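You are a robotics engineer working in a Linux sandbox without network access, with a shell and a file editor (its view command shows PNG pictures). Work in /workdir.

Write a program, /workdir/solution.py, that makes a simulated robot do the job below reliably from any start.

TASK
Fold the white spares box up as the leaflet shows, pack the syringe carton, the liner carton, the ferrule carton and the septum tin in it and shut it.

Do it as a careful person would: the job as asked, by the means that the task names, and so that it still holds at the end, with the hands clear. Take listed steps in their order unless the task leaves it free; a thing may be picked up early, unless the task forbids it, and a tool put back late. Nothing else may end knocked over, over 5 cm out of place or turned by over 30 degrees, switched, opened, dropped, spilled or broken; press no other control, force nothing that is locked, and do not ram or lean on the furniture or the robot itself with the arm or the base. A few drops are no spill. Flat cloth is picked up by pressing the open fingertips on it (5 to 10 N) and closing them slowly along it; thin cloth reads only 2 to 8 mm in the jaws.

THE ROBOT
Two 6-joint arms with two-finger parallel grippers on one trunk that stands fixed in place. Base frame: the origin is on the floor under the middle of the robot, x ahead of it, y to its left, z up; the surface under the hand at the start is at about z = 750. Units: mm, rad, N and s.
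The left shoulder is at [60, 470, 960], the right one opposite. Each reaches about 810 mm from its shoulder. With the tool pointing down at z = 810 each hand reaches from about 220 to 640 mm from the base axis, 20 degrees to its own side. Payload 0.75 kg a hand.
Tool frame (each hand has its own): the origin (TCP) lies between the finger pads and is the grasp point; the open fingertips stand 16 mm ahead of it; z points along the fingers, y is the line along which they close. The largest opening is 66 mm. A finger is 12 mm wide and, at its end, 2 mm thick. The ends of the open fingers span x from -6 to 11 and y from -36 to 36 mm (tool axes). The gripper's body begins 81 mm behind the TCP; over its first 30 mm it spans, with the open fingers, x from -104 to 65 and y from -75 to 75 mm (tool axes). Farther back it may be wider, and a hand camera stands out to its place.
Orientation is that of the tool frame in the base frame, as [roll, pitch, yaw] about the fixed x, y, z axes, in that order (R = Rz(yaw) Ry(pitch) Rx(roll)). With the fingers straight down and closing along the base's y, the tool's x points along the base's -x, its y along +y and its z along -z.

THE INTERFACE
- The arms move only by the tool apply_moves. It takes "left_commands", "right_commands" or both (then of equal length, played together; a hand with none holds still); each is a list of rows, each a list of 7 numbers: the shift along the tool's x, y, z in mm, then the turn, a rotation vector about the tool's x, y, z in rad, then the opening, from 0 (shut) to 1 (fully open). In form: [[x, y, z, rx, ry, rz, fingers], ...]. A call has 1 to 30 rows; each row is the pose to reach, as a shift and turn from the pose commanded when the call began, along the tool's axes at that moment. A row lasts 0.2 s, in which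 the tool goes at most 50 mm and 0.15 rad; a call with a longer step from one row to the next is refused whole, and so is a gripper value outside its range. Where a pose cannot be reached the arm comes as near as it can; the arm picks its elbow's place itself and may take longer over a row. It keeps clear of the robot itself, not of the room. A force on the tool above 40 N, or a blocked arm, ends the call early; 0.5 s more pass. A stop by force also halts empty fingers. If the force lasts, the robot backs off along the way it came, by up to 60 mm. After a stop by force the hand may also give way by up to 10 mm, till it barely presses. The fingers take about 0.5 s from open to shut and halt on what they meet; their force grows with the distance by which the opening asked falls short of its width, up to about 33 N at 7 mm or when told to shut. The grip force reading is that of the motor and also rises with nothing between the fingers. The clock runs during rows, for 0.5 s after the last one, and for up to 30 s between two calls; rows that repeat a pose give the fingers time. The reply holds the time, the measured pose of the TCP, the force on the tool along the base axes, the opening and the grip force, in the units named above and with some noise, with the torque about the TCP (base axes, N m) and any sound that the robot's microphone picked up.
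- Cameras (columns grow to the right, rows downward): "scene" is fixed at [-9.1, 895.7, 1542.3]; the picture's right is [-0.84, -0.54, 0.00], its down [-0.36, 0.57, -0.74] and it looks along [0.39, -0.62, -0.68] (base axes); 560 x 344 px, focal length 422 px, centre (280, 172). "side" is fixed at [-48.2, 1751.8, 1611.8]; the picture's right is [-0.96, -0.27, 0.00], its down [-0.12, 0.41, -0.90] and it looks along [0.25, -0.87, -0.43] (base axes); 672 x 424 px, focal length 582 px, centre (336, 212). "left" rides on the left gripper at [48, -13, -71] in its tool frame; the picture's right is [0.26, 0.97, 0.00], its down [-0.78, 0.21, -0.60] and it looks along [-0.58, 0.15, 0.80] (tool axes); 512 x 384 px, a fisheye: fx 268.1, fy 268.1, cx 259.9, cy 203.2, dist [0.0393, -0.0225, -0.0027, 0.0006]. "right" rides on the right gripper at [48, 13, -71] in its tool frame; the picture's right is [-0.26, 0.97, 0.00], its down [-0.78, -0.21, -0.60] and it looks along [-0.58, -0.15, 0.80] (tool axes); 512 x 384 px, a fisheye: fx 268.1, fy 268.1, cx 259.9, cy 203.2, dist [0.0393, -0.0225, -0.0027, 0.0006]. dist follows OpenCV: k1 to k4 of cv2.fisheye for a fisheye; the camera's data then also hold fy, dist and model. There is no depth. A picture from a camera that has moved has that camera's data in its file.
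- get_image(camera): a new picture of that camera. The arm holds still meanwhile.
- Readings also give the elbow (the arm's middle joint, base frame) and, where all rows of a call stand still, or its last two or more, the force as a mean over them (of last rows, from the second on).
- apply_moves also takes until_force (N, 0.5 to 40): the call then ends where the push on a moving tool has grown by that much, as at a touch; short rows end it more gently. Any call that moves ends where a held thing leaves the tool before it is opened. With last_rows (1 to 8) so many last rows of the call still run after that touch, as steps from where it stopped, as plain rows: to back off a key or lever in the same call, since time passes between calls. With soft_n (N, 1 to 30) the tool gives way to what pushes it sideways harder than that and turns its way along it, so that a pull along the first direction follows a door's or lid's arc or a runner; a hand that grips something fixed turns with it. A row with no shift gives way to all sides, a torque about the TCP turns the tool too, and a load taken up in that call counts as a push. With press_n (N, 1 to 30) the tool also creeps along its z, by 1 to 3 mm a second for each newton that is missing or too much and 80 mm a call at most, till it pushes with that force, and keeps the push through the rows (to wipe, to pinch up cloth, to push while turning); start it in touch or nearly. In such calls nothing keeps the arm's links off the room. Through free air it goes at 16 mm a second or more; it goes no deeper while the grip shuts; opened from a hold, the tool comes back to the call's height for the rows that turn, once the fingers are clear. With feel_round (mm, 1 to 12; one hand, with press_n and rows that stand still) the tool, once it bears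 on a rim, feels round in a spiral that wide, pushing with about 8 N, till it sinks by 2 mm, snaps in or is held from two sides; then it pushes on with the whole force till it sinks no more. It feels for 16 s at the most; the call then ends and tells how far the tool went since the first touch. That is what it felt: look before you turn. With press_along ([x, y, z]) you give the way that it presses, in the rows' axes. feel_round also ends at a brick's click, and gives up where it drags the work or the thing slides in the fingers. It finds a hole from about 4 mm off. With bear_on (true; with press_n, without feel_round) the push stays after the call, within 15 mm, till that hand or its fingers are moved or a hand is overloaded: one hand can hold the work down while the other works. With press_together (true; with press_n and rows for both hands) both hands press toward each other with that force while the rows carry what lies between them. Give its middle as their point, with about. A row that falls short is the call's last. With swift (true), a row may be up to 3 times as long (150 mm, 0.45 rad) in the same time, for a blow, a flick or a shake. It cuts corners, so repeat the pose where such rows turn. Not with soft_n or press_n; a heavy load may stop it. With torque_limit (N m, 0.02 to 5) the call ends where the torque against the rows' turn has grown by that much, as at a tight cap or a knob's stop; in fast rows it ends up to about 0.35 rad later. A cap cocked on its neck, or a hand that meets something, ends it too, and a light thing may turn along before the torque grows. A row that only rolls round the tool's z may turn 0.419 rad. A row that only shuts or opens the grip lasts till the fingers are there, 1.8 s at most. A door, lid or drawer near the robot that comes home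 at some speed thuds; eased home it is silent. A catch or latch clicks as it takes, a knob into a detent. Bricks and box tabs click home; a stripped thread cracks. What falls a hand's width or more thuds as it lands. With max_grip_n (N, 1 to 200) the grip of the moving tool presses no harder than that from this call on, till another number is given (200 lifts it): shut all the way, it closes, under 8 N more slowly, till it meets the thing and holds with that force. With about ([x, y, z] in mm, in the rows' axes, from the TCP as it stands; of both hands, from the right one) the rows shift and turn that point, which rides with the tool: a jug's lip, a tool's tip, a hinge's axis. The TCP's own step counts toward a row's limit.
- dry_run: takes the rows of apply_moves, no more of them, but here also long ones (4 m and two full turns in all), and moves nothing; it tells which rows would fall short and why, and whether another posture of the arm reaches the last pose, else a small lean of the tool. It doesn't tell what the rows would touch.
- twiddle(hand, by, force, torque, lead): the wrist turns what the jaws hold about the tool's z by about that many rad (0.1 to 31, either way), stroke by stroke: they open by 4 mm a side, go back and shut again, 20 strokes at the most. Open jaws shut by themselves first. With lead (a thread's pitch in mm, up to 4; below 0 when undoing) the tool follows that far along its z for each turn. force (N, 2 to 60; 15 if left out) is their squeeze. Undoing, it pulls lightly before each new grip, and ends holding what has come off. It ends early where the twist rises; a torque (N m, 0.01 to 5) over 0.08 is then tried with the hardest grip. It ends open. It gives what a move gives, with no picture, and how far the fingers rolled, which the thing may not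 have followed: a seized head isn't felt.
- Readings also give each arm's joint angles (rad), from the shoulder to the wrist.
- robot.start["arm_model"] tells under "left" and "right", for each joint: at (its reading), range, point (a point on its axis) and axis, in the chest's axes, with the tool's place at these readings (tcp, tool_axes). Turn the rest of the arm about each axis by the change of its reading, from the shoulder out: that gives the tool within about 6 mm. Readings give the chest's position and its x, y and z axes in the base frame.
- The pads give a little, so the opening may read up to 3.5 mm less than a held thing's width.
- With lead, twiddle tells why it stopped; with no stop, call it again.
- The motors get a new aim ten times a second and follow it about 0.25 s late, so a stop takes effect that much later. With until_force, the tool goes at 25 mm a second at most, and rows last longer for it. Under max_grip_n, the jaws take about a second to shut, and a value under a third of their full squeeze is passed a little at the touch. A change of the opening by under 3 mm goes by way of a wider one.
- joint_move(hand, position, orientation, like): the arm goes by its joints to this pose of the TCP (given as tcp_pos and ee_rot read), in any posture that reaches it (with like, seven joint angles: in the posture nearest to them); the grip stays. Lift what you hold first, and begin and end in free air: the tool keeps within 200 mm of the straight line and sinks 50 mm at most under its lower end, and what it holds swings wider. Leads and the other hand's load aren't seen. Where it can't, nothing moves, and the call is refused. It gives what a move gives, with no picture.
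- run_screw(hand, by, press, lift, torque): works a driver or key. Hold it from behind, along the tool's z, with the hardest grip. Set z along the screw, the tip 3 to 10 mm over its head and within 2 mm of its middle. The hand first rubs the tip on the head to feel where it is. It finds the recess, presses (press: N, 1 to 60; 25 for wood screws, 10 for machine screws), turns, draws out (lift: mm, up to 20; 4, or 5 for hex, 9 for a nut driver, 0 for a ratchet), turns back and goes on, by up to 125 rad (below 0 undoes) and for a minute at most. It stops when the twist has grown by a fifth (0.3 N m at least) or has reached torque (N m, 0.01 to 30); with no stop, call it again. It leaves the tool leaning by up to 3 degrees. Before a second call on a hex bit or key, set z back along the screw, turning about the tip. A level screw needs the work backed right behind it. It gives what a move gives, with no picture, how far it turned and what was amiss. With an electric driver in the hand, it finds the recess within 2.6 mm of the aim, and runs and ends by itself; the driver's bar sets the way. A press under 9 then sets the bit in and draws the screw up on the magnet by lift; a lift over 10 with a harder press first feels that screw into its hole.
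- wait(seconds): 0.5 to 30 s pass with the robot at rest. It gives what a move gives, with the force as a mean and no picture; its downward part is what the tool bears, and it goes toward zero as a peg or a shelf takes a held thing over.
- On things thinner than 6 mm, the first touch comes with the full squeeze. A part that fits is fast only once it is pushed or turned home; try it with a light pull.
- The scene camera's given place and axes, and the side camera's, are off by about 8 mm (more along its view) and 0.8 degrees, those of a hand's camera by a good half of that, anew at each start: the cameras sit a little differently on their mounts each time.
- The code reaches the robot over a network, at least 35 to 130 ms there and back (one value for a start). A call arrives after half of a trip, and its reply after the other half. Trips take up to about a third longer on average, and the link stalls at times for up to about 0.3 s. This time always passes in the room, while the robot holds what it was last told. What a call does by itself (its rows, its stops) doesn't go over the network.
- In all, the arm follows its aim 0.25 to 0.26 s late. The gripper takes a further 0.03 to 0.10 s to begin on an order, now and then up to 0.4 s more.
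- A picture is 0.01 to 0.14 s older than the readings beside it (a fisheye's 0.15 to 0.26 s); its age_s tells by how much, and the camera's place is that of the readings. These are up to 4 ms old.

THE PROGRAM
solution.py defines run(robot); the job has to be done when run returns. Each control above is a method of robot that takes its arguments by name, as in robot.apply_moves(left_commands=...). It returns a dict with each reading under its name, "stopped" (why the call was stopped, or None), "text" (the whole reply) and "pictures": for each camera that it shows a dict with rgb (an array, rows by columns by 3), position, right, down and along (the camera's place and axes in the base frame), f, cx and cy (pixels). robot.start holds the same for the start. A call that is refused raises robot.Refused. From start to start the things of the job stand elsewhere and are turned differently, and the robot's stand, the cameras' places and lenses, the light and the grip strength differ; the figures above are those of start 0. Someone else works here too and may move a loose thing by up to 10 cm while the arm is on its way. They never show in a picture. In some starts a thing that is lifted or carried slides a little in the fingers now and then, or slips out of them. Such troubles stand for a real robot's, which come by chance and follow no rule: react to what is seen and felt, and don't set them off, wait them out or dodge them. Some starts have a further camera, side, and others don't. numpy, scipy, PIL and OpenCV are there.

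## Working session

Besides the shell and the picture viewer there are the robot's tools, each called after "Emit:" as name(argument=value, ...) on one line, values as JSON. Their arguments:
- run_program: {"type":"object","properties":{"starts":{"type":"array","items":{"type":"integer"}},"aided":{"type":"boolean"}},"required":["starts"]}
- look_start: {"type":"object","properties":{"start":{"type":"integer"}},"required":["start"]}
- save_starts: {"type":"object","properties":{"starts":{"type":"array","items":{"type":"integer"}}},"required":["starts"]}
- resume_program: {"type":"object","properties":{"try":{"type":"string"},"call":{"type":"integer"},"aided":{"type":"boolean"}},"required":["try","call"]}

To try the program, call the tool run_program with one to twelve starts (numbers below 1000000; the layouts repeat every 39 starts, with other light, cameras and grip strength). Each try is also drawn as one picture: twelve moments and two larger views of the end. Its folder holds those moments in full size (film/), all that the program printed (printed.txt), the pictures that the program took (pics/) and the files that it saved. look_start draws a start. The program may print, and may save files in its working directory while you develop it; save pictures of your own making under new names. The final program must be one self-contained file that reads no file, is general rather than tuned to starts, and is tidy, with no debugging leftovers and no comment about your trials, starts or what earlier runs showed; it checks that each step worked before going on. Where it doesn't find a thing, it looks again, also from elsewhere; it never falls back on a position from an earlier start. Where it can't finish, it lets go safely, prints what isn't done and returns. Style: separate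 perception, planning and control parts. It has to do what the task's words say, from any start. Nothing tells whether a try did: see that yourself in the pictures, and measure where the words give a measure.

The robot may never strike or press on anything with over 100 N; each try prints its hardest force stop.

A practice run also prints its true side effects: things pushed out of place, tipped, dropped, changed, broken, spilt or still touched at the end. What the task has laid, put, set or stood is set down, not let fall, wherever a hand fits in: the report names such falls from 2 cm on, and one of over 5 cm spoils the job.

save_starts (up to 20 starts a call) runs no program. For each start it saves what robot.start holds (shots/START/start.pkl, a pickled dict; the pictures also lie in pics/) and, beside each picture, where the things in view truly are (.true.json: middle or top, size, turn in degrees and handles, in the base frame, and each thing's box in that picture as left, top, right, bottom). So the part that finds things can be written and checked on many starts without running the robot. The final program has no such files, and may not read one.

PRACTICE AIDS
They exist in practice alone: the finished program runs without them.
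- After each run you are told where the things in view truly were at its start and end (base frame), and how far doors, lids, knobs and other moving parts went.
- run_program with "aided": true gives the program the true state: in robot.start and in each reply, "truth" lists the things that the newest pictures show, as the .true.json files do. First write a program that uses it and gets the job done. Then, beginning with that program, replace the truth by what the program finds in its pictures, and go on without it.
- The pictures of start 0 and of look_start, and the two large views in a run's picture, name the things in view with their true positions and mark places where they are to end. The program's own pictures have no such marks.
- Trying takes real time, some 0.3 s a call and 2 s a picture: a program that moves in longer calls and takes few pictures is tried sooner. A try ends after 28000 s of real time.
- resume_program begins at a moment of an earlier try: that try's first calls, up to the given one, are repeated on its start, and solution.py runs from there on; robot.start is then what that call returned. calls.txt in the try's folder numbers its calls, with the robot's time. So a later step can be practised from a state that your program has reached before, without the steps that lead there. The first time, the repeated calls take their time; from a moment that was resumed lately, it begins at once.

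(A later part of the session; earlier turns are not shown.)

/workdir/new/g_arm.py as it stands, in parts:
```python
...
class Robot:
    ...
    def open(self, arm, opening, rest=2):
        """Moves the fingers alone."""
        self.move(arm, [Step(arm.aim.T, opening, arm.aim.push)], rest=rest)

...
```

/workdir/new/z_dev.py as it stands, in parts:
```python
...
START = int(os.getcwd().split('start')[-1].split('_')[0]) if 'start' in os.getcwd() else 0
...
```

```bash
cd /workdir; cat tr; cat sees.sh; ls runs | tail -15; W=170 ./tr 089 236 200 452 | head -150
```

```text
#!/bin/bash
# tr RUN START FROM TO
awk -v a=$3 -v b=$4 '($1+0>=a && $1+0<=b) {p=1} ($1+0>b) {p=0} p' /workdir/runs/$1_start$2/more.txt | sed -E "${KEEPR:-s/R\([^)]*w6[56][^)]*\) //}; s/<[a-z_]*//" | cut -c1-${W:-140}
#!/bin/bash
# wrong looks of a batch
for f in /workdir/runs/$1_start*/more.txt; do s=$(echo $f | sed 's/.*start//; s/\/.*//'); awk -v s=$s '/ SEE /{bad=0; for(i=1;i<=NF;i++){ if(match($i,/^[a-z]+-?[0-9]+\/-?[0-9]+!!$/)){split($i,p,"/"); gsub(/[a-z]/,"",p[1]); d=p[1]-p[2]; if(d>'${2:-12}'||d<-'${2:-12}')bad=1} if(match($i,/^d\(/)){split($i,q,/[(,y)]/); if(q[2]^2+q[3]^2>81)bad=1}} if(bad||$5=="FAIL")print s,$0}' $f; done | sed -E 's/ SEE look</ /; s/ at [0-9]+,[0-9]+,y-?[0-9]+//' | cut -c1-${W:-125}
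086_start3
087_start3
088_start3
089_start234
089_start236
089_start240
089_start246
089_start250
089_start252
089_start255
089_start258
089_start266
089_start268
089_start270
089_start271
200 413s go L(-24,-55.2,111.1 w65.7 g0 F-2) | 458,326,1,y0 
201 SEE look l ok 22 0.81 1.8s at 457,327,y0 d(-1,1,y0) lf90/84!!
STATE ears call 201 413s cpu 50 real 509
202 419s go L(104,-0.4,97.7 w39.8 g0 F-1) | 458,326,1,y0 
203 SEE look l ok 18 0.88 0.2s at 456,328,y1 d(-2,2,y1)
204 421s take L(96,0.3,39.7 w25.9 g0 F5) | 458,326,1,y0 
205 422s take L(96,-0.0,38.9 w1.8 g32 F6) | 458,326,0,y0 
206 425s slide L(25,-108.1,41.7 w1.8 g33 F-6) | 388,234,2,y-10 
207 427s release L(97,-1.9,42.5 w21.6 g0 F-4) | 388,234,1,y-10 
208 428s release L(104,-0.4,101.3 w21.6 g0 F-7) | 388,234,1,y-10 
209 432s go L(11,1.0,130.8 w66.0 g0 F-3) | 388,234,1,y-10 
210 SEE look l ok 29 0.90 0.3s at 388,236,y-10 d(-0,2,y-0)
211 435s go L(10,110.4,170.5 w66.0 g0 F-1) | 388,234,1,y-10 
212 SEE look l ok 20 0.85 0.3s at 387,236,y-10 d(-1,2,y-0)
213 441s go L(9,110.8,171.9 w66.0 g0 F-3) | 388,234,1,y-10 
214 SEE look r ok 30 0.97 2.0s at 387,236,y-10 d(-1,2,y-0) f-1/0 t-2/0 i-2/-0
215 446s go L(-27,11.9,92.8 w20.2 g0 F-4) | 388,234,1,y-10 
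216 448s pin_floor L(-25,11.4,10.7 w20.2 g0 F6) | 388,234,1,y-10 
217 449s pin_floor L(-25,10.5,7.1 w19.8 g0 F22) | 389,234,0,y-10 
218 451s go L(-24,10.7,7.0 w19.0 g0 F21) | 389,233,0,y-10 
219 SEE look r ok 11 0.86 0.2s at 388,237,y-10 d(-1,4,y0)
220 453s nudge_edge L(-25,10.1,6.9 w18.9 g0 F23) R(-14,-179.8,32.8 w56.3 g0 F5) | 389,233,0,y-10 
221 454s nudge_edge L(-25,10.0,6.9 w18.9 g0 F21) R(-15,-180.6,21.7 w56.3 g0 F6) | 389,233,0,y-10 
222 456s nudge_edge L(-25,10.3,6.8 w19.3 g0 F23) R(-14,-172.8,20.6 w57.0 g2 F16) | 389,234,0,y-10 
223 460s curl_edge L(-24,11.9,6.7 w19.2 g0 F23) R(-10,-151.3,67.0 w56.8 g1 F-2) | 391,235,0,y-9 f=2 t=29 i=22 
224 461s curl_edge L(-24,11.8,6.7 w19.1 g0 F23) R(-13,-183.9,55.3 w56.4 g0 F-8) | 391,235,0,y-9 f=0 t=10 i=7 
225 463s nudge_edge L(-24,11.8,6.8 w19.3 g0 F23) R(-15,-180.0,30.8 w56.4 g0 F5) | 391,235,0,y-9 
226 464s nudge_edge L(-24,11.7,6.8 w19.3 g0 F22) R(-15,-180.4,20.6 w56.4 g0 F6) | 391,235,0,y-9 
227 465s nudge_edge L(-24,11.7,6.8 w19.3 g0 F21) R(-14,-166.4,20.8 w56.2 g0 F8) | 391,235,0,y-9 
228 469s lift L(-24,11.6,6.8 w19.3 g0 F21) R(-12,-97.6,97.7 w56.4 g0 F3) | 391,235,0,y-9 sr=81 f=52 t=23 i=15 rf=81 
229 472s wait L(-24,11.6,6.8 w19.3 g0 F22) R(-12,-96.7,98.3 w56.5 g0 F4) | 391,235,0,y-9 f=53 
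230 474s crease_and_leave L(-24,11.6,6.8 w19.3 g0 F22) R(-16,-129.6,82.3 w56.5 g0 F-8) | 391,235,0,y-9 f=34 t=14 i=9 
231 475s crease_and_leave L(-24,11.5,6.8 w19.3 g0 F22) R(-17,-166.7,105.4 w56.5 g0 F-5) | 391,235,0,y-9 f=26 t=12 i=8 
232 477s go L(-24,11.5,6.8 w19.3 g0 F22) | 391,235,0,y-9 
233 SEE look r ok 13 0.81 1.8s at 390,238,y-9 d(-1,3,y-0) f13/26!! t-5/12!! i-5/8!!
234 481s go L(-26,10.7,6.8 w19.3 g0 F21) | 391,235,0,y-9 
235 SEE look r FAIL 3 0.55 4.0s at 390,238,y-9 d(-1,3,y-0) f13/26!! t-5/12!! i-5/8!!
236 487s go L(-26,10.7,6.9 w19.3 g0 F20) | 391,235,0,y-9 
237 SEE look r ok 12 0.74 4.3s at 389,236,y-9 d(-2,1,y-0) f12/26!! t-5/12!! i-5/8!!
238 493s go L(-25,12.9,6.9 w19.3 g0 F21) | 391,235,0,y-9 
239 SEE look r FAIL 3 0.59 4.2s at 389,236,y-9 d(-2,1,y-0) f12/26!! t-5/12!! i-5/8!!
Trying again to lock the front wall: the box cannot be made out
240 498s let_go L(-25,8.0,10.6 w38.2 g0 F2) | 391,238,0,y-9 f=25 
241 500s let_go | 391,239,0,y-10 
242 501s let_go L(-27,29.6,56.0 w39.3 g0 F-8) | 391,242,1,y-10 
243 502s let_go | 391,242,1,y-10 
244 503s let_go L(-27,29.6,56.5 w39.3 g0 F-7) | 391,242,1,y-10 
245 505s let_go L(-26,29.6,57.2 w39.3 g0 F-7) | 391,242,1,y-10 
246 506s jump | 391,242,1,y-10 
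247 507s jump | 391,242,1,y-10 
248 510s go L(11,109.4,169.0 w66.1 g0 F-2) | 391,242,1,y-10 
249 SEE look l ok 14 0.73 5.0s at 389,244,y-10 d(-2,2,y0) f12/25!! t-5/12!! i-5/8!!
250 517s go L(12,101.9,169.9 w66.1 g0 F-1) | 391,242,1,y-10 
251 SEE look r ok 21 0.89 1.9s at 390,245,y-10 d(-1,3,y0) f25/25 t8/12!! i13/8!!
252 522s go L(-25,11.5,91.8 w19.7 g0 F-4) | 391,242,1,y-10 
253 523s pin_floor L(-25,11.0,11.2 w19.7 g0 F5) | 391,242,1,y-10 
254 525s pin_floor L(-25,11.0,7.0 w19.1 g0 F22) | 391,241,0,y-10 
255 527s go L(-25,11.0,6.9 w19.0 g0 F24) | 391,241,0,y-10 
256 SEE look r ok 22 0.96 0.3s at 390,245,y-10 d(-1,4,y0) t8/12!! i13/8!!
257 529s sweep L(-25,10.9,6.9 w18.6 g0 F23) R(-55,-203.2,38.1 w0.1 g26 F6) | 391,241,0,y-10 
258 533s sweep L(-25,10.9,6.8 w18.5 g0 F23) R(-54,-71.8,63.2 w63.9 g1 F6) | 391,241,0,y-10 sl=81 sr=80 f=92 t=27 i=18 lf=101 rf=100 
259 536s crease_top L(-25,10.9,6.8 w18.8 g0 F23) R(-55,-63.9,29.9 w64.6 g3 F11) | 391,241,0,y-10 sl=82 sr=82 f=91 t=41 i=57 lf=97 rf=98 
260 539s crease_top L(-25,10.9,6.8 w18.8 g0 F23) R(-55,-74.0,64.2 w64.0 g0 F-6) | 392,241,0,y-10 sl=83 sr=83 f=77 t=27 i=43 lf=89 rf=90 
261 542s bend_over L(-25,10.8,6.8 w18.8 g0 F23) R(-55,-67.4,32.8 w62.3 g3 F9) | 392,241,0,y-10 sl=84 sr=84 f=76 t=40 i=68 lf=93 rf=92 
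262 543s insist L(-25,10.6,6.9 w18.7 g0 F21) R(-56,-69.3,28.8 w53.2 g7 F9) | 392,241,0,y-10 sl=87 sr=87 t=34 i=84 lf=88 rf=88 
263 546s insist L(-25,9.6,6.9 w18.7 g0 F20) R(-56,-73.5,27.9 w40.8 g16 F6) | 391,240,0,y-10 sl=90 sr=90 f=81 t=21 i=107 lf=89 rf=89 
264 547s insist L(-25,8.2,7.0 w18.8 g0 F19) R(-56,-75.4,27.9 w40.4 g14 F3) | 391,238,0,y-10 f=82 t=22 
265 549s insist L(-25,8.0,7.0 w18.7 g0 F21) R(-56,-75.6,28.9 w39.3 g9 F4) | 391,238,0,y-10 t=24 i=106 
266 551s bend_over L(-25,6.5,6.9 w18.2 g0 F18) R(-56,-80.3,32.7 w31.7 g31 F3) | 391,237,0,y-9 f=84 t=14 i=117 
267 552s shut_wall L(-25,10.9,77.5 w19.5 g0 F-8) R(-57,-80.9,32.5 w30.4 g27 F5) | 390,237,2,y-9 f=85 t=13 i=121 b=-1 
268 555s go L(49,-68.6,84.3 w49.8 g0 F-1) R(-56,-84.2,28.6 w19.4 g5 F6) | 391,237,27,y-10 f=90 t=38 i=122 b=-2 lf=90 lb=83 rf=90 
270 556s shut_wall L(49,-69.5,64.7 w49.8 g0 F4) R(-56,-84.2,28.6 w19.4 g5 F6) | 391,237,27,y-10 
271 558s shut_wall L(49,-79.5,53.0 w48.1 g0 F4) R(-56,-85.4,26.2 w18.7 g2 F2) | 393,232,42,y-11 sr=89 f=89 t=40 i=120 STOP stopped in row 5 (right hand): the held thing l
272 559s shut_wall L(50,-79.4,52.5 w47.9 g0 F15) R(-55,-85.7,26.5 w19.1 g3 F-3) | 394,231,43,y-11 
273 561s shut_wall L(54,-81.1,48.9 w39.4 g0 F22) R(-53,-86.2,26.2 w18.3 g1 F-2) | 397,230,42,y-12 sl=89 f=90 i=121 
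274 562s shut_wall L(53,-73.5,28.1 w18.4 g0 F8) R(-53,-85.9,27.0 w19.9 g7 F0) | 402,227,28,y-15 sl=88 sr=88 t=38 i=124 b=-3 
275 564s shut_wall L(52,-77.6,25.7 w6.7 g0 F3) R(-53,-86.0,27.0 w19.9 g6 F0) | 403,227,28,y-15 t=37 
276 566s press_home L(52,-78.8,25.7 w6.8 g0 F2) R(-54,-84.7,29.4 w34.1 g1 F-6) | 407,213,1,y-23 f=87 t=31 i=111 b=0 lf=89 rf=89 
277 568s press_home L(52,-79.2,25.8 w6.8 g0 F3) R(-56,-105.3,100.2 w29.6 g0 F-7) | 410,213,0,y-26 i=110 
278 570s beside L(52,-79.3,22.4 w13.0 g0 F3) R(-56,-105.5,100.5 w29.6 g0 F-7) | 409,209,0,y-27 t=32 
279 571s press_home L(53,-79.6,21.6 w13.0 g0 F4) R(-54,-67.3,82.4 w0.0 g26 F3) | 409,207,0,y-27 
280 573s press_home L(53,-79.5,21.2 w13.0 g0 F3) R(-56,-69.5,54.0 w0.0 g26 F5) | 409,207,0,y-27 
281 575s press_home L(52,-79.5,20.4 w13.0 g0 F2) R(-56,-68.9,53.6 w0.0 g26 F11) | 409,207,0,y-27 t=33 i=109 
282 576s press_home L(52,-79.4,20.1 w13.0 g0 F3) R(-55,-62.9,52.5 w0.0 g26 F14) | 409,208,0,y-27 sl=86 sr=86 f=91 t=39 i=104 lf=92 rf=92 
283 578s press_home L(52,-79.4,19.9 w13.0 g0 F2) R(-53,-56.4,51.4 w0.0 g26 F15) | 410,209,0,y-28 t=41 i=102 
284 579s press_home L(51,-79.5,19.7 w13.0 g0 F2) R(-53,-56.2,51.2 w0.0 g26 F19) | 410,209,0,y-28 
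285 581s press_home L(51,-79.4,19.5 w13.0 g0 F2) R(-53,-56.2,51.2 w0.0 g26 F23) | 410,209,0,y-28 t=42 
286 583s beside L(51,-80.3,19.3 w5.5 g0 F3) R(-53,-55.9,51.1 w0.0 g26 F22) | 410,209,0,y-28 t=43 i=99 
287 585s beside L(51,-79.4,20.0 w10.5 g0 F2) R(-53,-55.8,51.0 w0.0 g25 F22) | 410,209,0,y-28 t=44 
288 587s beside L(51,-79.3,19.5 w6.9 g0 F3) R(-54,-55.7,50.8 w0.0 g25 F22) | 410,209,0,y-28 i=97 
289 588s beside L(51,-79.6,19.0 w10.7 g0 F3) R(-54,-55.7,50.7 w0.0 g25 F22) | 410,209,0,y-28 f=90 t=45 i=98 
290 590s beside L(51,-80.2,18.9 w5.5 g0 F2) R(-54,-55.6,50.7 w0.0 g26 F22) | 410,209,0,y-28 f=91 t=46 i=96 
291 592s beside L(51,-79.7,18.8 w9.9 g0 F2) R(-54,-55.5,50.7 w0.0 g26 F22) | 410,209,0,y-28 i=97 
292 594s beside L(51,-79.2,18.5 w5.8 g0 F1) R(-54,-55.5,50.7 w0.0 g25 F22) | 410,209,0,y-28 t=47 i=95 
293 596s beside L(51,-78.9,18.1 w10.5 g0 F2) R(-54,-55.4,50.6 w0.0 g25 F22) | 410,209,0,y-28 f=90 i=96 
294 597s roll_over L(51,-78.9,18.0 w11.0 g0 F1) R(-56,-52.7,58.6 w15.3 g0 F4) | 407,202,0,y-29 f=87 t=36 i=99 lf=89 rf=89 
295 599s roll_over L(50,-78.9,17.7 w11.0 g0 F1) R(-56,-120.4,110.0 w20.2 g0 F-6) | 405,199,1,y-29 f=86 t=34 i=96 
296 600s release L(50,-78.9,17.8 w39.8 g0 F2) R(-55,-121.1,110.0 w20.2 g0 F-5) | 402,182,0,y-30 f=84 t=31 i=94 
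297 602s release L(79,-79.8,98.7 w39.9 g0 F-1) | 401,181,0,y-30 sl=84 sr=84 f=52 t=25 i=73 lf=88 rf=88 
298 606s go L(12,109.7,179.8 w65.5 g0 F1) R(-55,-121.5,111.0 w20.2 g0 F-5) | 401,181,0,y-30 
299 SEE look l ok 27 0.93 5.0s at 401,182,y-30 d(0,1,y0) t29/25!!
300 613s go L(11,110.7,181.1 w65.5 g0 F-5) R(-51,-84.4,113.9 w20.2 g0 F-4) | 401,181,0,y-30 
301 SEE look l ok 24 0.90 0.3s at 401,182,y-30 d(0,1,y0) t30/25!!
302 620s go L(13,110.6,182.0 w65.5 g0 F-2) | 401,181,0,y-30 
303 626s go L(13,110.5,181.8 w65.5 g0 F-0) | 401,181,0,y-30 
304 SEE look r ok 19 0.94 5.9s at 400,184,y-30 d(-1,3,y0) f53/52 t21/25!! i70/73
305 638s go L(14,109.4,180.7 w65.5 g0 F-0) | 401,181,0,y-30 wr=0 
306 643s go L(14,109.4,180.4 w65.5 g0 F0) | 401,181,0,y-30 
307 648s go L(102,-1.2,108.7 w39.8 g0 F-0) | 401,181,0,y-30 
308 SEE look l ok 21 0.88 0.2s at 400,183,y-30 d(-1,2,y0)
309 650s take L(95,-1.3,44.2 w25.7 g0 F4) | 401,181,0,y-30 
310 651s take L(95,-1.1,43.4 w1.7 g33 F11) | 401,181,0,y-30 
311 653s slide L(56,68.9,51.2 w1.7 g34 F-4) | 391,231,5,y-11 f=51 
312 654s release L(98,-2.5,50.6 w21.8 g0 F-4) | 391,231,1,y-11 sr=83 
313 656s release L(103,-1.9,110.7 w21.8 g0 F-7) | 391,231,1,y-11 
314 659s go L(11,0.9,138.7 w65.9 g0 F-2) | 391,231,1,y-11 
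315 SEE look l ok 27 0.86 0.3s at 389,233,y-11 d(-2,2,y0)
316 662s go L(12,110.3,174.9 w65.9 g0 F-1) | 391,231,1,y-11 
317 SEE look l ok 19 0.88 0.3s at 390,233,y-11 d(-1,2,y0) t21/25?!!
318 669s go L(11,110.0,176.3 w65.9 g0 F-2) | 391,231,1,y-11 
319 SEE look r ok 21 0.96 5.9s at 389,234,y-11 d(-2,3,y-0) f51/51 t23/25 i71/73
320 678s go L(-24,12.8,95.2 w19.8 g0 F-4) | 391,231,1,y-11 
321 679s pin_floor L(-24,11.6,12.7 w19.8 g0 F5) | 391,231,1,y-11 
322 681s pin_floor L(-26,12.3,6.8 w19.6 g0 F21) | 391,231,0,y-11 
323 683s go L(-26,12.2,6.8 w19.4 g0 F20) | 391,231,0,y-11 
324 SEE look r ok 17 0.81 0.2s at 391,235,y-11 d(-0,4,y0)
325 685s sweep L(-27,10.8,6.9 w19.4 g0 F21) R(-55,-114.8,65.9 w61.6 g0 F6) | 391,230,0,y-11 
326 687s sweep L(-27,10.8,6.9 w19.3 g0 F21) R(-56,-65.5,63.5 w61.8 g0 F4) | 391,230,0,y-11 f=89 lf=90 rf=90 
327 691s crease_top L(-26,10.7,6.7 w18.9 g0 F21) | 392,230,0,y-11 sr=84 f=81 t=27 i=83 lf=92 rf=93 
328 694s crease_top L(-26,10.6,6.8 w18.9 g0 F22) R(-59,-70.5,77.5 w63.4 g1 F-7) | 392,230,0,y-11 f=82 t=25 i=73 lf=88 rf=88 
329 696s bend_over L(-26,10.7,6.7 w19.5 g0 F21) R(-58,-53.2,76.8 w59.9 g0 F24) | 392,230,0,y-11 sl=69 sr=69 f=104 t=20 i=60 lf=150 rf=150 
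330 698s insist L(-26,10.7,6.6 w19.5 g0 F20) R(-57,-63.4,40.1 w55.0 g9 F12) | 392,230,0,y-11 sl=71 sr=71 f=101 t=19 i=57 lf=138 rf=138 
331 700s insist L(-26,10.7,6.7 w19.1 g0 F21) R(-57,-64.3,40.1 w54.2 g6 F13) | 392,230,0,y-11 t=20 
332 701s insist L(-26,10.7,6.7 w19.0 g0 F20) R(-57,-64.5,39.9 w54.3 g6 F13) | 392,230,0,y-11 i=58 
333 703s insist L(-26,10.6,6.7 w19.0 g0 F21) R(-57,-67.2,45.0 w40.7 g6 F10) | 392,230,0,y-11 sl=72 sr=72 f=100 t=21 i=57 lf=140 rf=139 
334 704s insist L(-26,10.5,6.7 w19.0 g0 F20) R(-56,-68.5,44.7 w40.4 g8 F11) | 392,230,0,y-11 f=99 t=22 i=58 lf=139 
335 707s bend_over L(-26,10.4,6.7 w19.0 g0 F20) R(-57,-73.8,52.1 w21.5 g8 F8) | 392,230,0,y-11 sl=75 sr=75 f=96 t=24 i=61 lf=138 
336 708s shut_wall L(-26,10.2,78.5 w19.4 g0 F-8) R(-57,-73.8,52.2 w21.5 g7 F9) | 392,230,0,y-11 sl=76 t=25 
337 712s go L(48,-69.8,86.8 w50.0 g0 F-1) R(-57,-74.3,52.3 w21.6 g7 F10) | 392,230,0,y-11 
339 713s shut_wall L(47,-70.7,63.1 w50.0 g0 F4) R(-57,-74.4,52.3 w21.6 g7 F9) | 392,230,0,y-11 
340 715s shut_wall L(52,-73.2,61.0 w47.5 g0 F5) R(-54,-75.4,52.0 w20.3 g4 F2) | 396,225,0,y-13 sl=78 sr=78 f=98 t=26 lf=143 rf=143 STOP stopped in row 5 (left hand): the 
Trying again to lock the front wall: stopped in row 5 (left hand): the force on the tool passed its limit at 40 N (the readings are from after the stop); the commanded po
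341 716s let_go L(53,-74.7,65.3 w65.7 g0 F-8) | 396,226,0,y-13 t=25 lf=142 rf=142 
342 717s let_go L(53,-74.9,65.8 w65.7 g0 F-7) | 396,226,0,y-13 f=97 lf=141 rf=141 
343 719s let_go L(66,-75.4,116.2 w65.7 g0 F-2) R(-54,-75.0,52.8 w19.9 g2 F0) | 396,226,0,y-13 lf=138 rf=138 
344 720s let_go L(67,-75.4,116.3 w65.7 g0 F-2) R(-56,-74.9,58.6 w40.1 g0 F-8) | 401,244,2,y-15 f=62 i=68 lf=92 rf=90 
345 721s let_go R(-56,-74.5,59.3 w40.1 g0 F-6) | 401,245,1,y-15 
346 723s let_go R(-59,-105.5,103.9 w40.1 g0 F-7) | 401,246,0,y-15 f=57 
347 724s jump L(66,-74.8,112.5 w65.7 g0 F4) | 401,246,0,y-15 
348 725s jump L(66,-74.7,112.2 w65.7 g0 F3) R(-60,-107.8,97.5 w40.1 g0 F3) | 401,246,0,y-15 
```

```bash
cd /workdir; cat > tq <<'EOF'
#!/usr/bin/env python3
# tq RUN START FROM TO : compact trace
import sys,re,os
run,start,a,b=sys.argv[1],sys.argv[2],int(sys.argv[3]),int(sys.argv[4])
W=int(os.environ.get('W',150)); SKIP=os.environ.get('SKIP','go let_go jump wait release').split()
on=False; last={}; box=None; carry={}
for line in open(f'/workdir/runs/{run}_start{start}/more.txt'):
    line=line.rstrip(); m=re.match(r'(\d+) ',line)
    if m: on=a<=int(m.group(1))<=b
    if not on: continue
    m=re.match(r'(\d+) \d+s (\w+)\S* (.*)\| (\S*)(.*)',line)
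    if not m:
        line=re.sub(r' at \d+,-?\d+,y-?\d+','',line); line=re.sub(r' \d+\.\ds','',line); line=line.replace('look<','').replace(' ok','')
        print(line[:W]); continue
    n,name,hands,bx,rest=m.groups(); out=''
    angles=dict(re.findall(r'(\w+)=(-?\d+)',rest.split('STOP')[0])); carry.update(angles); rest=re.sub(r' ?\w+=-?\d+','',rest)
    if name in SKIP and 'STOP' not in rest and 'heard' not in rest: continue
    for h,x,y,z,w,g,F in re.findall(r'([LR])\((\S+),(\S+),(\S+) w(\S+) g(\S+) F(\S+)\)',hands):
        v=[float(t) for t in (x,y,z,w,F)]
        if h not in last or max(abs(p-q)*k for p,q,k in zip(v,last[h],(1,1,1,1,.5)))>2.4:
            last[h]=v; out+=f"{h}({v[0]:.0f},{v[1]:.0f},{v[2]:.0f} w{v[3]:.0f}"+(f" g{g}" if float(g)>1 else '')+f" F{F}) "
    v=[float(t) for t in re.findall(r'-?\d+',bx)]
    if v and (box is None or max(abs(p-q) for p,q in zip(v,box))>2): box=v; out+='@'+bx+' '
    out+=' '.join(f'{k}{v}' for k,v in carry.items() if k not in os.environ.get('HIDE','sl rf lb rb').split()); carry={}
    rest=re.sub(r'stopped in row \d+ ','',rest).replace('the force on the tool passed its limit','force')[:40]
    if out.strip() or rest.strip(): print((f'{n} {name[:9]} {out}{rest}')[:W])
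EOF
chmod +x tq; ./tq 089 236 349 452; echo; ./tq 089 246 238 330
```

```text
350 SEE see l 20 0.85 d(-2,3,y0) f63/57!! t44/25!! i83/68!! sl84/78!!
352 SEE see r 10 0.87 d(-3,3,y0) f57/57 t21/25!! i70/68 sl82/78!!
354 pin_floor L(-29,11,7 w19 F18) @402,245,0,y-15 f56
355 pin_floor L(-27,11,6 w19 F31) R(-17,-221,104 w66 F-6) 
357 SEE sweep r 13 0.80 d(-3,5,y0)
358 sweep R(-57,-116,54 w62 F6) 
359 sweep R(-55,-67,56 w62 F4) f85 t23 lf95
360 crease_to R(-55,-63,33 w66 F13) sr80 f90 t19 i77 lf104
361 crease_to R(-57,-74,64 w62 F-7) @405,244,0,y-15 f77 t24 i73 lf92
362 bend_over R(-55,-66,34 w63 g4 F10) sr82 f81 t26 i77 lf103
363 insist R(-54,-67,32 w56 g18 F13) sr84 f87 t18 i86 lf110
364 insist L(-28,9,7 w20 F5) R(-55,-75,26 w42 F1) sr89 f84 t31 i103 lf89 STOP (right hand): the held thing left 
365 insist L(-27,9,6 w18 F27) i104
366 insist i105
367 insist R(-55,-76,27 w39 F-2) 
368 bend_over L(-26,6,7 w18 F21) R(-55,-80,31 w28 g30 F-5) @405,239,0,y-15 f87 t18 i123
369 shut_wall L(-23,10,84 w20 F0) R(-56,-82,31 w20 g2 F2) @405,245,31,y-14 f89 t37 i120 b-2 lf90 STOP (right hand): the held thing left 
370 shut_wall L(-23,10,83 w20 F-9) 
373 shut_wall L(50,-70,62 w50 F5) 
374 shut_wall L(53,-81,52 w48 F21) @407,240,46,y-16 f88 t39 i114
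375 shut_wall L(55,-87,50 w40 F5) @408,239,49,y-17 b-3 STOP (left hand): force at 40 N (the re
Trying again to lock the front wall: stopped in row 4 (left hand): the force on the tool passed its limit at 40 N (the readings are from after the sto
385 SEE see l 20 0.88 d(-3,3,y0) f63/57!! t46/25!! i86/74!! lb82/75!!
387 SEE see r 15 0.98 d(-3,3,y0) f57/57 t24/25 i74/74 lb82/75!!
390 SEE take l 23 0.94 d(-3,3,y0) lb82/75!!
391 take L(94,1,35 w26 F5) R(96,-632,207 w66 F-2) @409,251,0,y-16 f57 t25 i74 sr84 b0 lf88
392 take L(94,1,34 w2 g33 F5) sr82
393 slide L(80,-14,40 w2 g33 F-5) @388,232,4,y-10 sr81
397 SEE slide l 29 0.92 d(-1,2,y1)
399 SEE see l 21 0.89 d(-1,3,y1)
401 SEE see r 16 0.91 d(-2,3,y0) f57/57 t23/25 i74/74
403 pin_floor L(-26,11,9 w20 F4) @388,232,1,y-11 
404 pin_floor L(-25,11,7 w19 F19) f56
406 SEE sweep r 17 0.86 d(-1,5,y-0)
407 sweep R(-56,-113,66 w62 F6) 
408 sweep R(-55,-64,64 w62 F3) f89 lf90
409 crease_to R(-56,-64,30 w66 F9) sr82 f82 t23 i84 lf92
410 crease_to R(-53,-73,73 w63 F-8) sr84 f80 t24 i74 lf90
411 bend_over R(-54,-68,32 w63 g2 F8) f75 t27 i83 lf91
412 insist R(-54,-71,26 w54 g4 F8) sr90 f76 t26 i96 lf89
413 insist i97
414 insist i96
416 insist R(-55,-73,29 w44 g29 F6) f78 t15 i109
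417 insist R(-55,-74,32 w41 g18 F4) t16 i108
418 insist t17 i107
419 insist t18
420 bend_over R(-55,-80,38 w31 g29 F6) f79 t15 i110
421 shut_wall L(-26,11,77 w20 F-8) f80 b-1
424 shut_wall L(47,-69,63 w50 F4) R(-55,-81,38 w28 g27 F7) @389,230,7,y-10 f83 t13 i117
425 shut_wall L(49,-87,49 w47 F18) R(-52,-83,38 w22 g18 F9) @398,229,46,y-15 f86 i122 b-2
426 shut_wall L(47,-78,23 w40 F-2) R(-51,-83,38 w19 g4 F0) @394,230,18,y-11 sr89 f89 t33 i119 b-4 lf90 STOP (right hand): the held thing left 
427 shut_wall @395,228,12,y-12 f88 i117 b-3
428 shut_wall L(48,-80,21 w20 g6 F2) @392,230,13,y-10 f90 t38 i127 b-2
429 shut_wall L(48,-84,23 w11 g32 F-1) f91 t51 i126
430 press_hom L(49,-84,23 w9 g14 F-1) R(-52,-82,39 w34 F-3) @392,227,2,y-10 sr90 t56 i122 b0
431 press_hom R(-54,-104,110 w30 F-6) f90 t59 i121
432 beside L(51,-84,23 w13 g2 F3) sr89 t53 i120
433 press_hom R(-54,-66,87 w0 g26 F4) 
434 press_hom R(-55,-68,56 w0 g26 F6) 
435 press_hom sr88
436 press_hom R(-54,-62,54 w0 g26 F13) @397,228,0,y-12 t56 i118
437 press_hom R(-54,-57,53 w0 g25 F16) @400,229,0,y-14 t60 i114
438 press_hom t63 i112
439 press_hom R(-54,-56,52 w0 g26 F22) t68 i107
440 beside L(52,-82,21 w9 g18 F3) t71 i109
441 beside sr89 t78 i101
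442 beside t80 i100 heard: click, click
443 roll_over R(-55,-52,58 w15 F3) t81
444 roll_over R(-54,-118,120 w20 F-6) @395,229,1,y-11 t80
448 SEE see l 30 0.93 d(-1,2,y0) i96/100!!
450 SEE see r 30 0.97 d(-2,2,y0) f89/90 t85/79!! i97/100
STATE front call 450 922s cpu 120 real 1155
452 SEE look_at_ear l 31 0.95 d(-0,1,y0) t84/79!! i94/100!! lb75/75

238 SEE look_at_ear l 19 0.86 d(0,0,y-1) lf90/82!!
STATE ears call 238 471s cpu 48 real 569
240 SEE take l 22 0.92 d(-1,1,y-1)
241 take L(97,1,38 w26 F3) R(-92,-690,203 w66 F1) @405,305,1,y2 
242 take L(97,1,38 w2 g29 F7) 
243 slide L(71,-89,40 w2 g29 F2) @381,234,2,y-10 
247 SEE slide l 27 0.92 d(1,0,y-0)
249 SEE see l 24 0.91 d(1,-0,y0)
251 SEE see r 25 0.94 d(0,1,y-0) f-2/0 t-1/-0 i5/-0!!
253 pin_floor L(-24,10,12 w20 F5) 
254 pin_floor L(-26,11,7 w19 F18) 
256 SEE lift r 13 0.89 d(-1,1,y0)
257 nudge_edg R(-14,-181,30 w56 F8) 
258 nudge_edg R(-15,-182,21 w56 F6) 
259 nudge_edg R(-13,-172,22 w57 F16) 
260 curl_edge L(-24,15,7 w20 F23) R(-7,-163,44 w58 g4 F-2) @385,238,0,y-9 t12 i13
261 curl_edge R(-16,-190,42 w56 F-9) t0 i0
262 nudge_edg R(-14,-182,30 w56 F6) 
263 nudge_edg R(-15,-181,22 w56 F6) 
264 nudge_edg R(-15,-169,22 w57 g2 F13) 
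265 lift L(-21,18,7 w20 F18) R(-15,-99,98 w56 F3) @389,242,0,y-7 t-1 i19
267 crease_an R(-19,-134,68 w56 F-8) 
268 crease_an R(-17,-171,92 w56 F-7) 
270 SEE see r 14 0.87 d(-1,1,y-0) f23/0!! t4/-1!! i4/19!!
271 unpin_flo L(-31,5,94 w20 F-10) R(-33,-226,104 w66 F-5) @383,241,0,y-7 
274 SEE take l 23 0.91 d(-0,2,y-0) f23/0!! t4/-1?!! i4/19?!!
275 take L(97,-0,40 w26 F5) R(25,-627,206 w66 F-1) 
276 take L(96,-0,40 w2 g29 F8) sr82
277 slide L(78,-15,41 w2 g29 F-4) @363,234,1,y-10 sr81
281 SEE slide l 25 0.89 d(0,1,y-0) f23/0!! t4/-1!! i4/19!!
283 SEE see l 23 0.83 d(0,1,y-0) f23/0?!! t4/-1?!! i4/19?!!
285 SEE see r 25 0.93 d(-0,2,y-0) f19/0!! t6/-1!! i12/19!!
287 pin_floor L(-25,14,11 w20 F6) 
288 pin_floor L(-26,12,7 w19 F21) 
290 SEE sweep r 7 0.65 d(-1,4,y-0) f19/0!! t6/-1!! i12/19!!
291 sweep R(-55,-202,30 w0 g23 F6) 
292 sweep R(-56,-74,61 w64 F4) 
293 crease_to R(-58,-68,27 w63 F11) 
294 crease_to R(-56,-72,76 w63 F-9) 
295 bend_over R(-57,-70,26 w61 F7) 
296 insist R(-57,-72,22 w51 F8) 
299 insist R(-56,-79,17 w37 F1) lf74
301 bend_over L(-26,10,7 w18 F20) R(-57,-87,18 w32 g27 F1) @363,230,0,y-9 lf64
302 shut_wall L(-28,11,78 w20 F0) R(-58,-90,14 w23 g3 F-0) @339,248,6,y8 f2 t0 b-4 lf54 STOP (right hand): the held thing left 
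303 shut_wall L(-29,11,69 w20 F-8) @312,267,1,y23 f1 b0 lf46 STOP (right hand): the held thing left 
304 shut_wall L(-21,11,92 w20 F-8) R(-57,-90,16 w19 F-1) lf44
307 shut_wall L(53,-71,76 w49 F5) 
308 shut_wall L(53,-75,41 w48 F4) 
309 shut_wall L(52,-76,24 w40 F3) R(-57,-89,18 w19 F-6) 
310 shut_wall L(53,-75,18 w19 F3) 
311 shut_wall L(53,-78,22 w6 F3) 
312 press_hom R(-55,-86,27 w34 F-6) f0 lf64
313 press_hom R(-55,-102,110 w30 F-7) @313,270,1,y24 lf74
314 beside L(52,-79,18 w12 F4) 
315 press_hom R(-55,-65,84 w0 g23 F3) 
316 press_hom R(-58,-68,57 w0 g23 F5) 
317 press_hom R(-53,-70,53 w0 g22 F10) lf68
318 press_hom R(-54,-66,44 w0 g22 F9) @300,264,1,y22 lf70
319 press_hom R(-54,-60,44 w0 g22 F14) @301,268,1,y22 lf73
321 press_hom R(-54,-60,43 w0 g22 F19) 
322 beside L(53,-79,15 w7 F1) 
323 beside L(53,-79,15 w11 F0) 
324 beside L(53,-79,15 w6 F2) 
325 beside L(53,-79,14 w11 F2) 
326 beside L(53,-79,14 w6 F0) 
327 beside L(52,-79,14 w11 F2) 
328 beside L(52,-79,14 w6 F2) 
329 beside L(52,-79,14 w11 F1) 
330 roll_over R(-55,-54,54 w15 F3) f1 lf72
```

```bash
cd /workdir; ./tq 089 252 280 375; echo; ./tq 089 266 228 330
```

```text
280 pin_floor L(-24,11,10 w19 F4) R(-2,-226,113 w66 F3) @386,256,1,y-10 
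281 pin_floor L(-25,12,7 w19 F21) 
283 SEE lift r 12 0.88 d(-2,3,y0)
284 nudge_edg R(-15,-182,30 w56 F7) 
285 nudge_edg R(-15,-182,21 w56 F7) 
286 nudge_edg R(-12,-172,22 w56 g2 F19) 
287 curl_edge L(-22,16,7 w20 F24) R(-5,-163,40 w58 g6 F0) @389,261,0,y-9 f0 t10 i11
288 curl_edge R(-18,-189,44 w56 F-8) t0 i0
289 nudge_edg R(-15,-181,28 w56 F6) 
290 nudge_edg R(-15,-181,22 w56 F10) 
291 nudge_edg R(-13,-169,22 w56 F15) 
292 lift L(-19,24,7 w20 F2) R(-2,-148,53 w61 F2) @395,270,0,y-6 f1 t6 i26 STOP (right hand): force at 40 N (the r
Trying again to lock the front wall: stopped in row 10 (right hand): the force on the tool passed its limit at 40 N (the readings are from after the s
302 SEE see l 30 0.90 d(-2,2,y-1)
304 SEE see l 30 0.86 d(-2,2,y-0)
306 SEE see r 24 0.98 d(-1,3,y-0) f-0/1 t5/0!! i11/16!!
308 pin_floor L(-26,11,11 w20 F5) @397,274,0,y-6 t0 i16
309 pin_floor L(-26,12,7 w19 F22) f0
311 SEE lift r 10 0.93 d(-1,3,y-0) t5/0!! i11/16!!
312 nudge_edg R(-14,-179,29 w56 F8) 
313 nudge_edg R(-15,-179,22 w56 F10) 
314 nudge_edg R(-13,-165,22 w56 F7) 
315 lift R(-13,-100,96 w56 F3) f52 t8 i27
317 crease_an R(-17,-133,72 w56 F-7) f30 t2 i17
318 crease_an R(-16,-168,97 w56 F-5) f26 t1 i16
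320 SEE see r 13 0.88 d(-1,4,y-0) f43/26!! t-5/1!! i-7/16!!
321 unpin_flo L(-26,12,93 w20 F-7) R(-16,-220,109 w66 F-5) @394,276,0,y-7 
324 SEE take l 25 0.95 d(-3,3,y0) f43/26?!! t-5/1?!! i-7/16?!!
325 take L(95,0,38 w26 F3) R(14,-662,207 w66 F-1) 
326 take L(93,1,37 w2 g33 F3) @391,276,1,y-7 
327 slide L(72,-51,42 w2 g33 F-4) @364,233,4,y-10 sr82
331 SEE slide l 29 0.90 d(-1,3,y-0) f43/26!! t-5/1!! i-7/16!!
333 SEE see l 25 0.89 d(-1,3,y-0) f43/26?!! t-5/1?!! i-7/16?!!
335 SEE see r 27 0.97 d(-1,3,y-0) f25/26 t6/1!! i12/16!!
337 pin_floor L(-25,10,10 w20 F5) @364,232,0,y-10 
338 pin_floor L(-25,11,7 w19 F23) 
340 SEE sweep r 17 0.87 d(-1,2,y-0) t7/1!! i12/16!!
341 sweep R(-55,-200,43 w0 g26 F7) 
342 sweep R(-55,-71,68 w64 F6) sr81 f91 t11 i34 lf91
343 crease_to R(-55,-65,29 w64 g2 F10) sr82 f88 t12 i95 lf93
344 crease_to R(-54,-74,69 w64 F-10) sr83 f73 t2 i53 lf89
345 bend_over L(-24,14,7 w20 F6) R(-52,-64,64 w65 g19 F3) f82 t-14 i57 STOP (right hand): force at 40 N (the r
Trying again to lock the front wall: stopped in row 9 (right hand): the force on the tool passed its limit at 40 N (the readings are from after the st
346 let_go L(-21,12,14 w40 F1) R(-50,-64,64 w62 F-1) @374,263,0,y-11 f49 t-6 i52 STOP (right hand): the held thing left 
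356 SEE see l 30 0.93 d(-1,2,y0) f25/47!! t7/-5!! i12/52!! rf85/89!!
358 SEE see l 26 0.87 d(-1,2,y0) f25/47!! t7/-5!! i12/52!!
360 SEE see r 15 0.92 d(-1,3,y1) f47/47 t25/-5!! i16/52!!
363 SEE take l 24 0.88 d(-2,4,y0) t26/-5?!! i17/52!!
364 take L(95,0,39 w26 F4) R(89,-647,209 w66 F-1) @374,266,1,y-12 f47 b0 t-5
365 take L(96,-0,38 w2 g33 F7) sr82
366 slide L(95,-33,40 w2 g33 F1) @364,232,1,y-11 
370 SEE slide l 29 0.87 d(-1,3,y0) t27/-5!! i18/52!!
372 SEE see l 26 0.88 d(-1,2,y0) t27/-5?!! i18/52?!!
374 SEE see r 19 0.96 d(-0,2,y1) f45/47 t28/-5!! i18/52!!

229 pin_floor L(-25,11,11 w19 F4) @387,253,1,y-10 
230 pin_floor L(-25,12,7 w19 F19) 
232 SEE lift r 16 0.88 d(2,-4,y-1)
233 nudge_edg R(-15,-182,29 w56 F7) 
234 nudge_edg R(-15,-181,21 w56 F5) 
235 nudge_edg R(-14,-172,21 w56 F12) 
236 curl_edge L(-24,15,7 w20 F22) R(-9,-160,49 w58 g3 F-2) @390,256,0,y-9 t15 i17
237 curl_edge R(-17,-188,43 w56 F-8) t0 i4
238 nudge_edg R(-15,-180,31 w56 F6) 
239 nudge_edg R(-16,-181,21 w56 F8) 
240 nudge_edg R(-14,-167,20 w56 F8) 
241 lift R(-13,-99,95 w57 F2) f57 t8 i10 lf82
243 crease_an R(-19,-133,68 w56 F-8) f32 t2 i5
244 crease_an R(-17,-168,92 w56 F-6) f29
246 SEE see r 18 0.90 d(1,-4,y0) f29/29 t3/2 i3/5
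248 SEE sweep r 12 0.90 d(1,-3,y-0)
249 sweep L(-26,11,7 w19 F19) R(-55,-200,42 w0 g17 F6) 
250 sweep R(-54,-72,65 w64 F6) sr82 f93 t21 i17 lf107
251 crease_to R(-55,-62,35 w66 g3 F8) sr83 f92 t58 i21 lf104
252 crease_to R(-55,-72,71 w65 F-8) f79 t30 i11 lf91
253 bend_over R(-54,-59,66 w65 g7 F24) sr82 f95 t14 i6 lf122
254 insist sr77 f97 t11
255 insist R(-54,-56,66 w65 g22 F27) sr76 f99 t6 lf131
256 insist R(-54,-62,66 w65 g21 F22) sr75 f91 t15 i10 lf94
257 insist t13 lf95
258 bend_over R(-54,-74,63 w63 g18 F19) f74 t29 i16 lf91
259 shut_wall L(-25,9,75 w20 F3) R(-55,-87,26 w16 F-1) @395,276,1,y-10 f39 t19 i7 STOP (right hand): the held thing left 
260 shut_wall L(-24,8,80 w20 F-7) R(-56,-86,27 w19 F-2) f40
263 shut_wall L(50,-71,66 w49 F4) 
264 shut_wall L(51,-76,34 w49 F3) @400,275,1,y-12 f37
265 shut_wall L(51,-79,20 w40 F5) @411,280,10,y-17 f20 t20
266 shut_wall L(49,-74,14 w19 F5) @421,286,1,y-22 f18 t23
267 shut_wall L(49,-79,15 w6 F3) @421,281,1,y-22 f26
268 press_hom R(-55,-83,34 w34 F-7) 
269 press_hom R(-56,-103,109 w31 F-7) sr74 f28 t27 i11
270 beside L(51,-81,13 w12 F5) @421,277,1,y-22 f21
271 press_hom R(-54,-66,89 w0 g17 F3) f20
272 press_hom R(-57,-67,58 w0 g17 F4) 
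273 press_hom R(-56,-71,45 w0 g17 F4) f19 t25 i10
274 press_hom R(-57,-67,37 w0 g18 F4) f18 t22 i8
275 press_hom R(-59,-64,26 w0 g17 F5) f17 t19
276 press_hom R(-59,-66,18 w0 g17 F5) f14 i7
277 press_hom R(-61,-69,7 w0 g18 F5) f9 t18
278 beside L(49,-81,11 w6 F3) 
279 beside L(49,-81,10 w11 F4) f8
280 beside L(49,-81,10 w7 F3) 
281 beside L(49,-81,10 w10 F2) 
282 beside L(49,-81,9 w6 F2) 
283 beside L(49,-81,9 w11 F2) R(-61,-70,5 w0 g17 F4) 
284 beside L(49,-81,9 w6 F2) 
285 beside L(49,-81,9 w11 F2) f7
286 roll_over R(-59,-57,32 w15 F-7) @420,274,1,y-23 f12 t19
287 roll_over R(-56,-118,119 w20 F-6) 
291 SEE see l 38 0.91 d(-1,-4,y-1) f56/18!! i60/7!!
293 SEE see l 28 0.84 d(-1,-4,y-1) f56/18!! i60/7!!
295 SEE see r 33 0.93 d(1,-4,y-0) f18/18 t11/19!! i16/7!!
298 SEE take l 27 0.93 d(-0,-4,y-1) t11/19!! i16/7?!!
299 take L(104,-1,42 w26 F-4) R(174,-624,208 w66 F-1) @419,263,1,y-23 f18 wr1
300 take L(104,-1,42 w2 g22 F-1) 
301 slide L(81,-12,42 w2 g22 F1) @388,239,1,y-10 
305 SEE slide l 27 0.92 d(0,-3,y-0) t12/19!! i15/7!!
307 SEE see l 27 0.89 d(-1,-2,y-0) t12/19?!! i15/7?!!
309 SEE see r 33 0.94 d(0,-3,y-0) f18/18 t22/19 i12/7!!
311 pin_floor L(-23,10,12 w21 F4) 
312 pin_floor L(-24,10,7 w20 F19) 
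314 SEE sweep r 20 0.89 d(0,-3,y-0)
315 sweep R(-54,-200,34 w0 g17 F5) 
316 sweep R(-53,-67,83 w63 F10) f81 t37 i11
317 crease_to R(-53,-50,79 w62 F24) sr72 f102 i10 lf139
318 crease_to R(-59,-69,84 w62 F-7) sr74 f80 t27 i11 lf91
319 bend_over R(-57,-63,42 w63 g2 F10) sr78 f91 t51 i24 lf107
320 insist R(-57,-65,39 w54 g9 F12) sr81 f93 t49 i33 lf111
321 insist t50 i32
322 insist t51
323 insist R(-56,-70,40 w40 g8 F9) sr85 f90 t58 i36 lf109
324 insist t59
326 insist f89 t60 lf108
327 bend_over R(-56,-77,46 w21 g7 F8) sr88 t70 i28 lf109
328 shut_wall L(-25,10,76 w20 F-6) 
```

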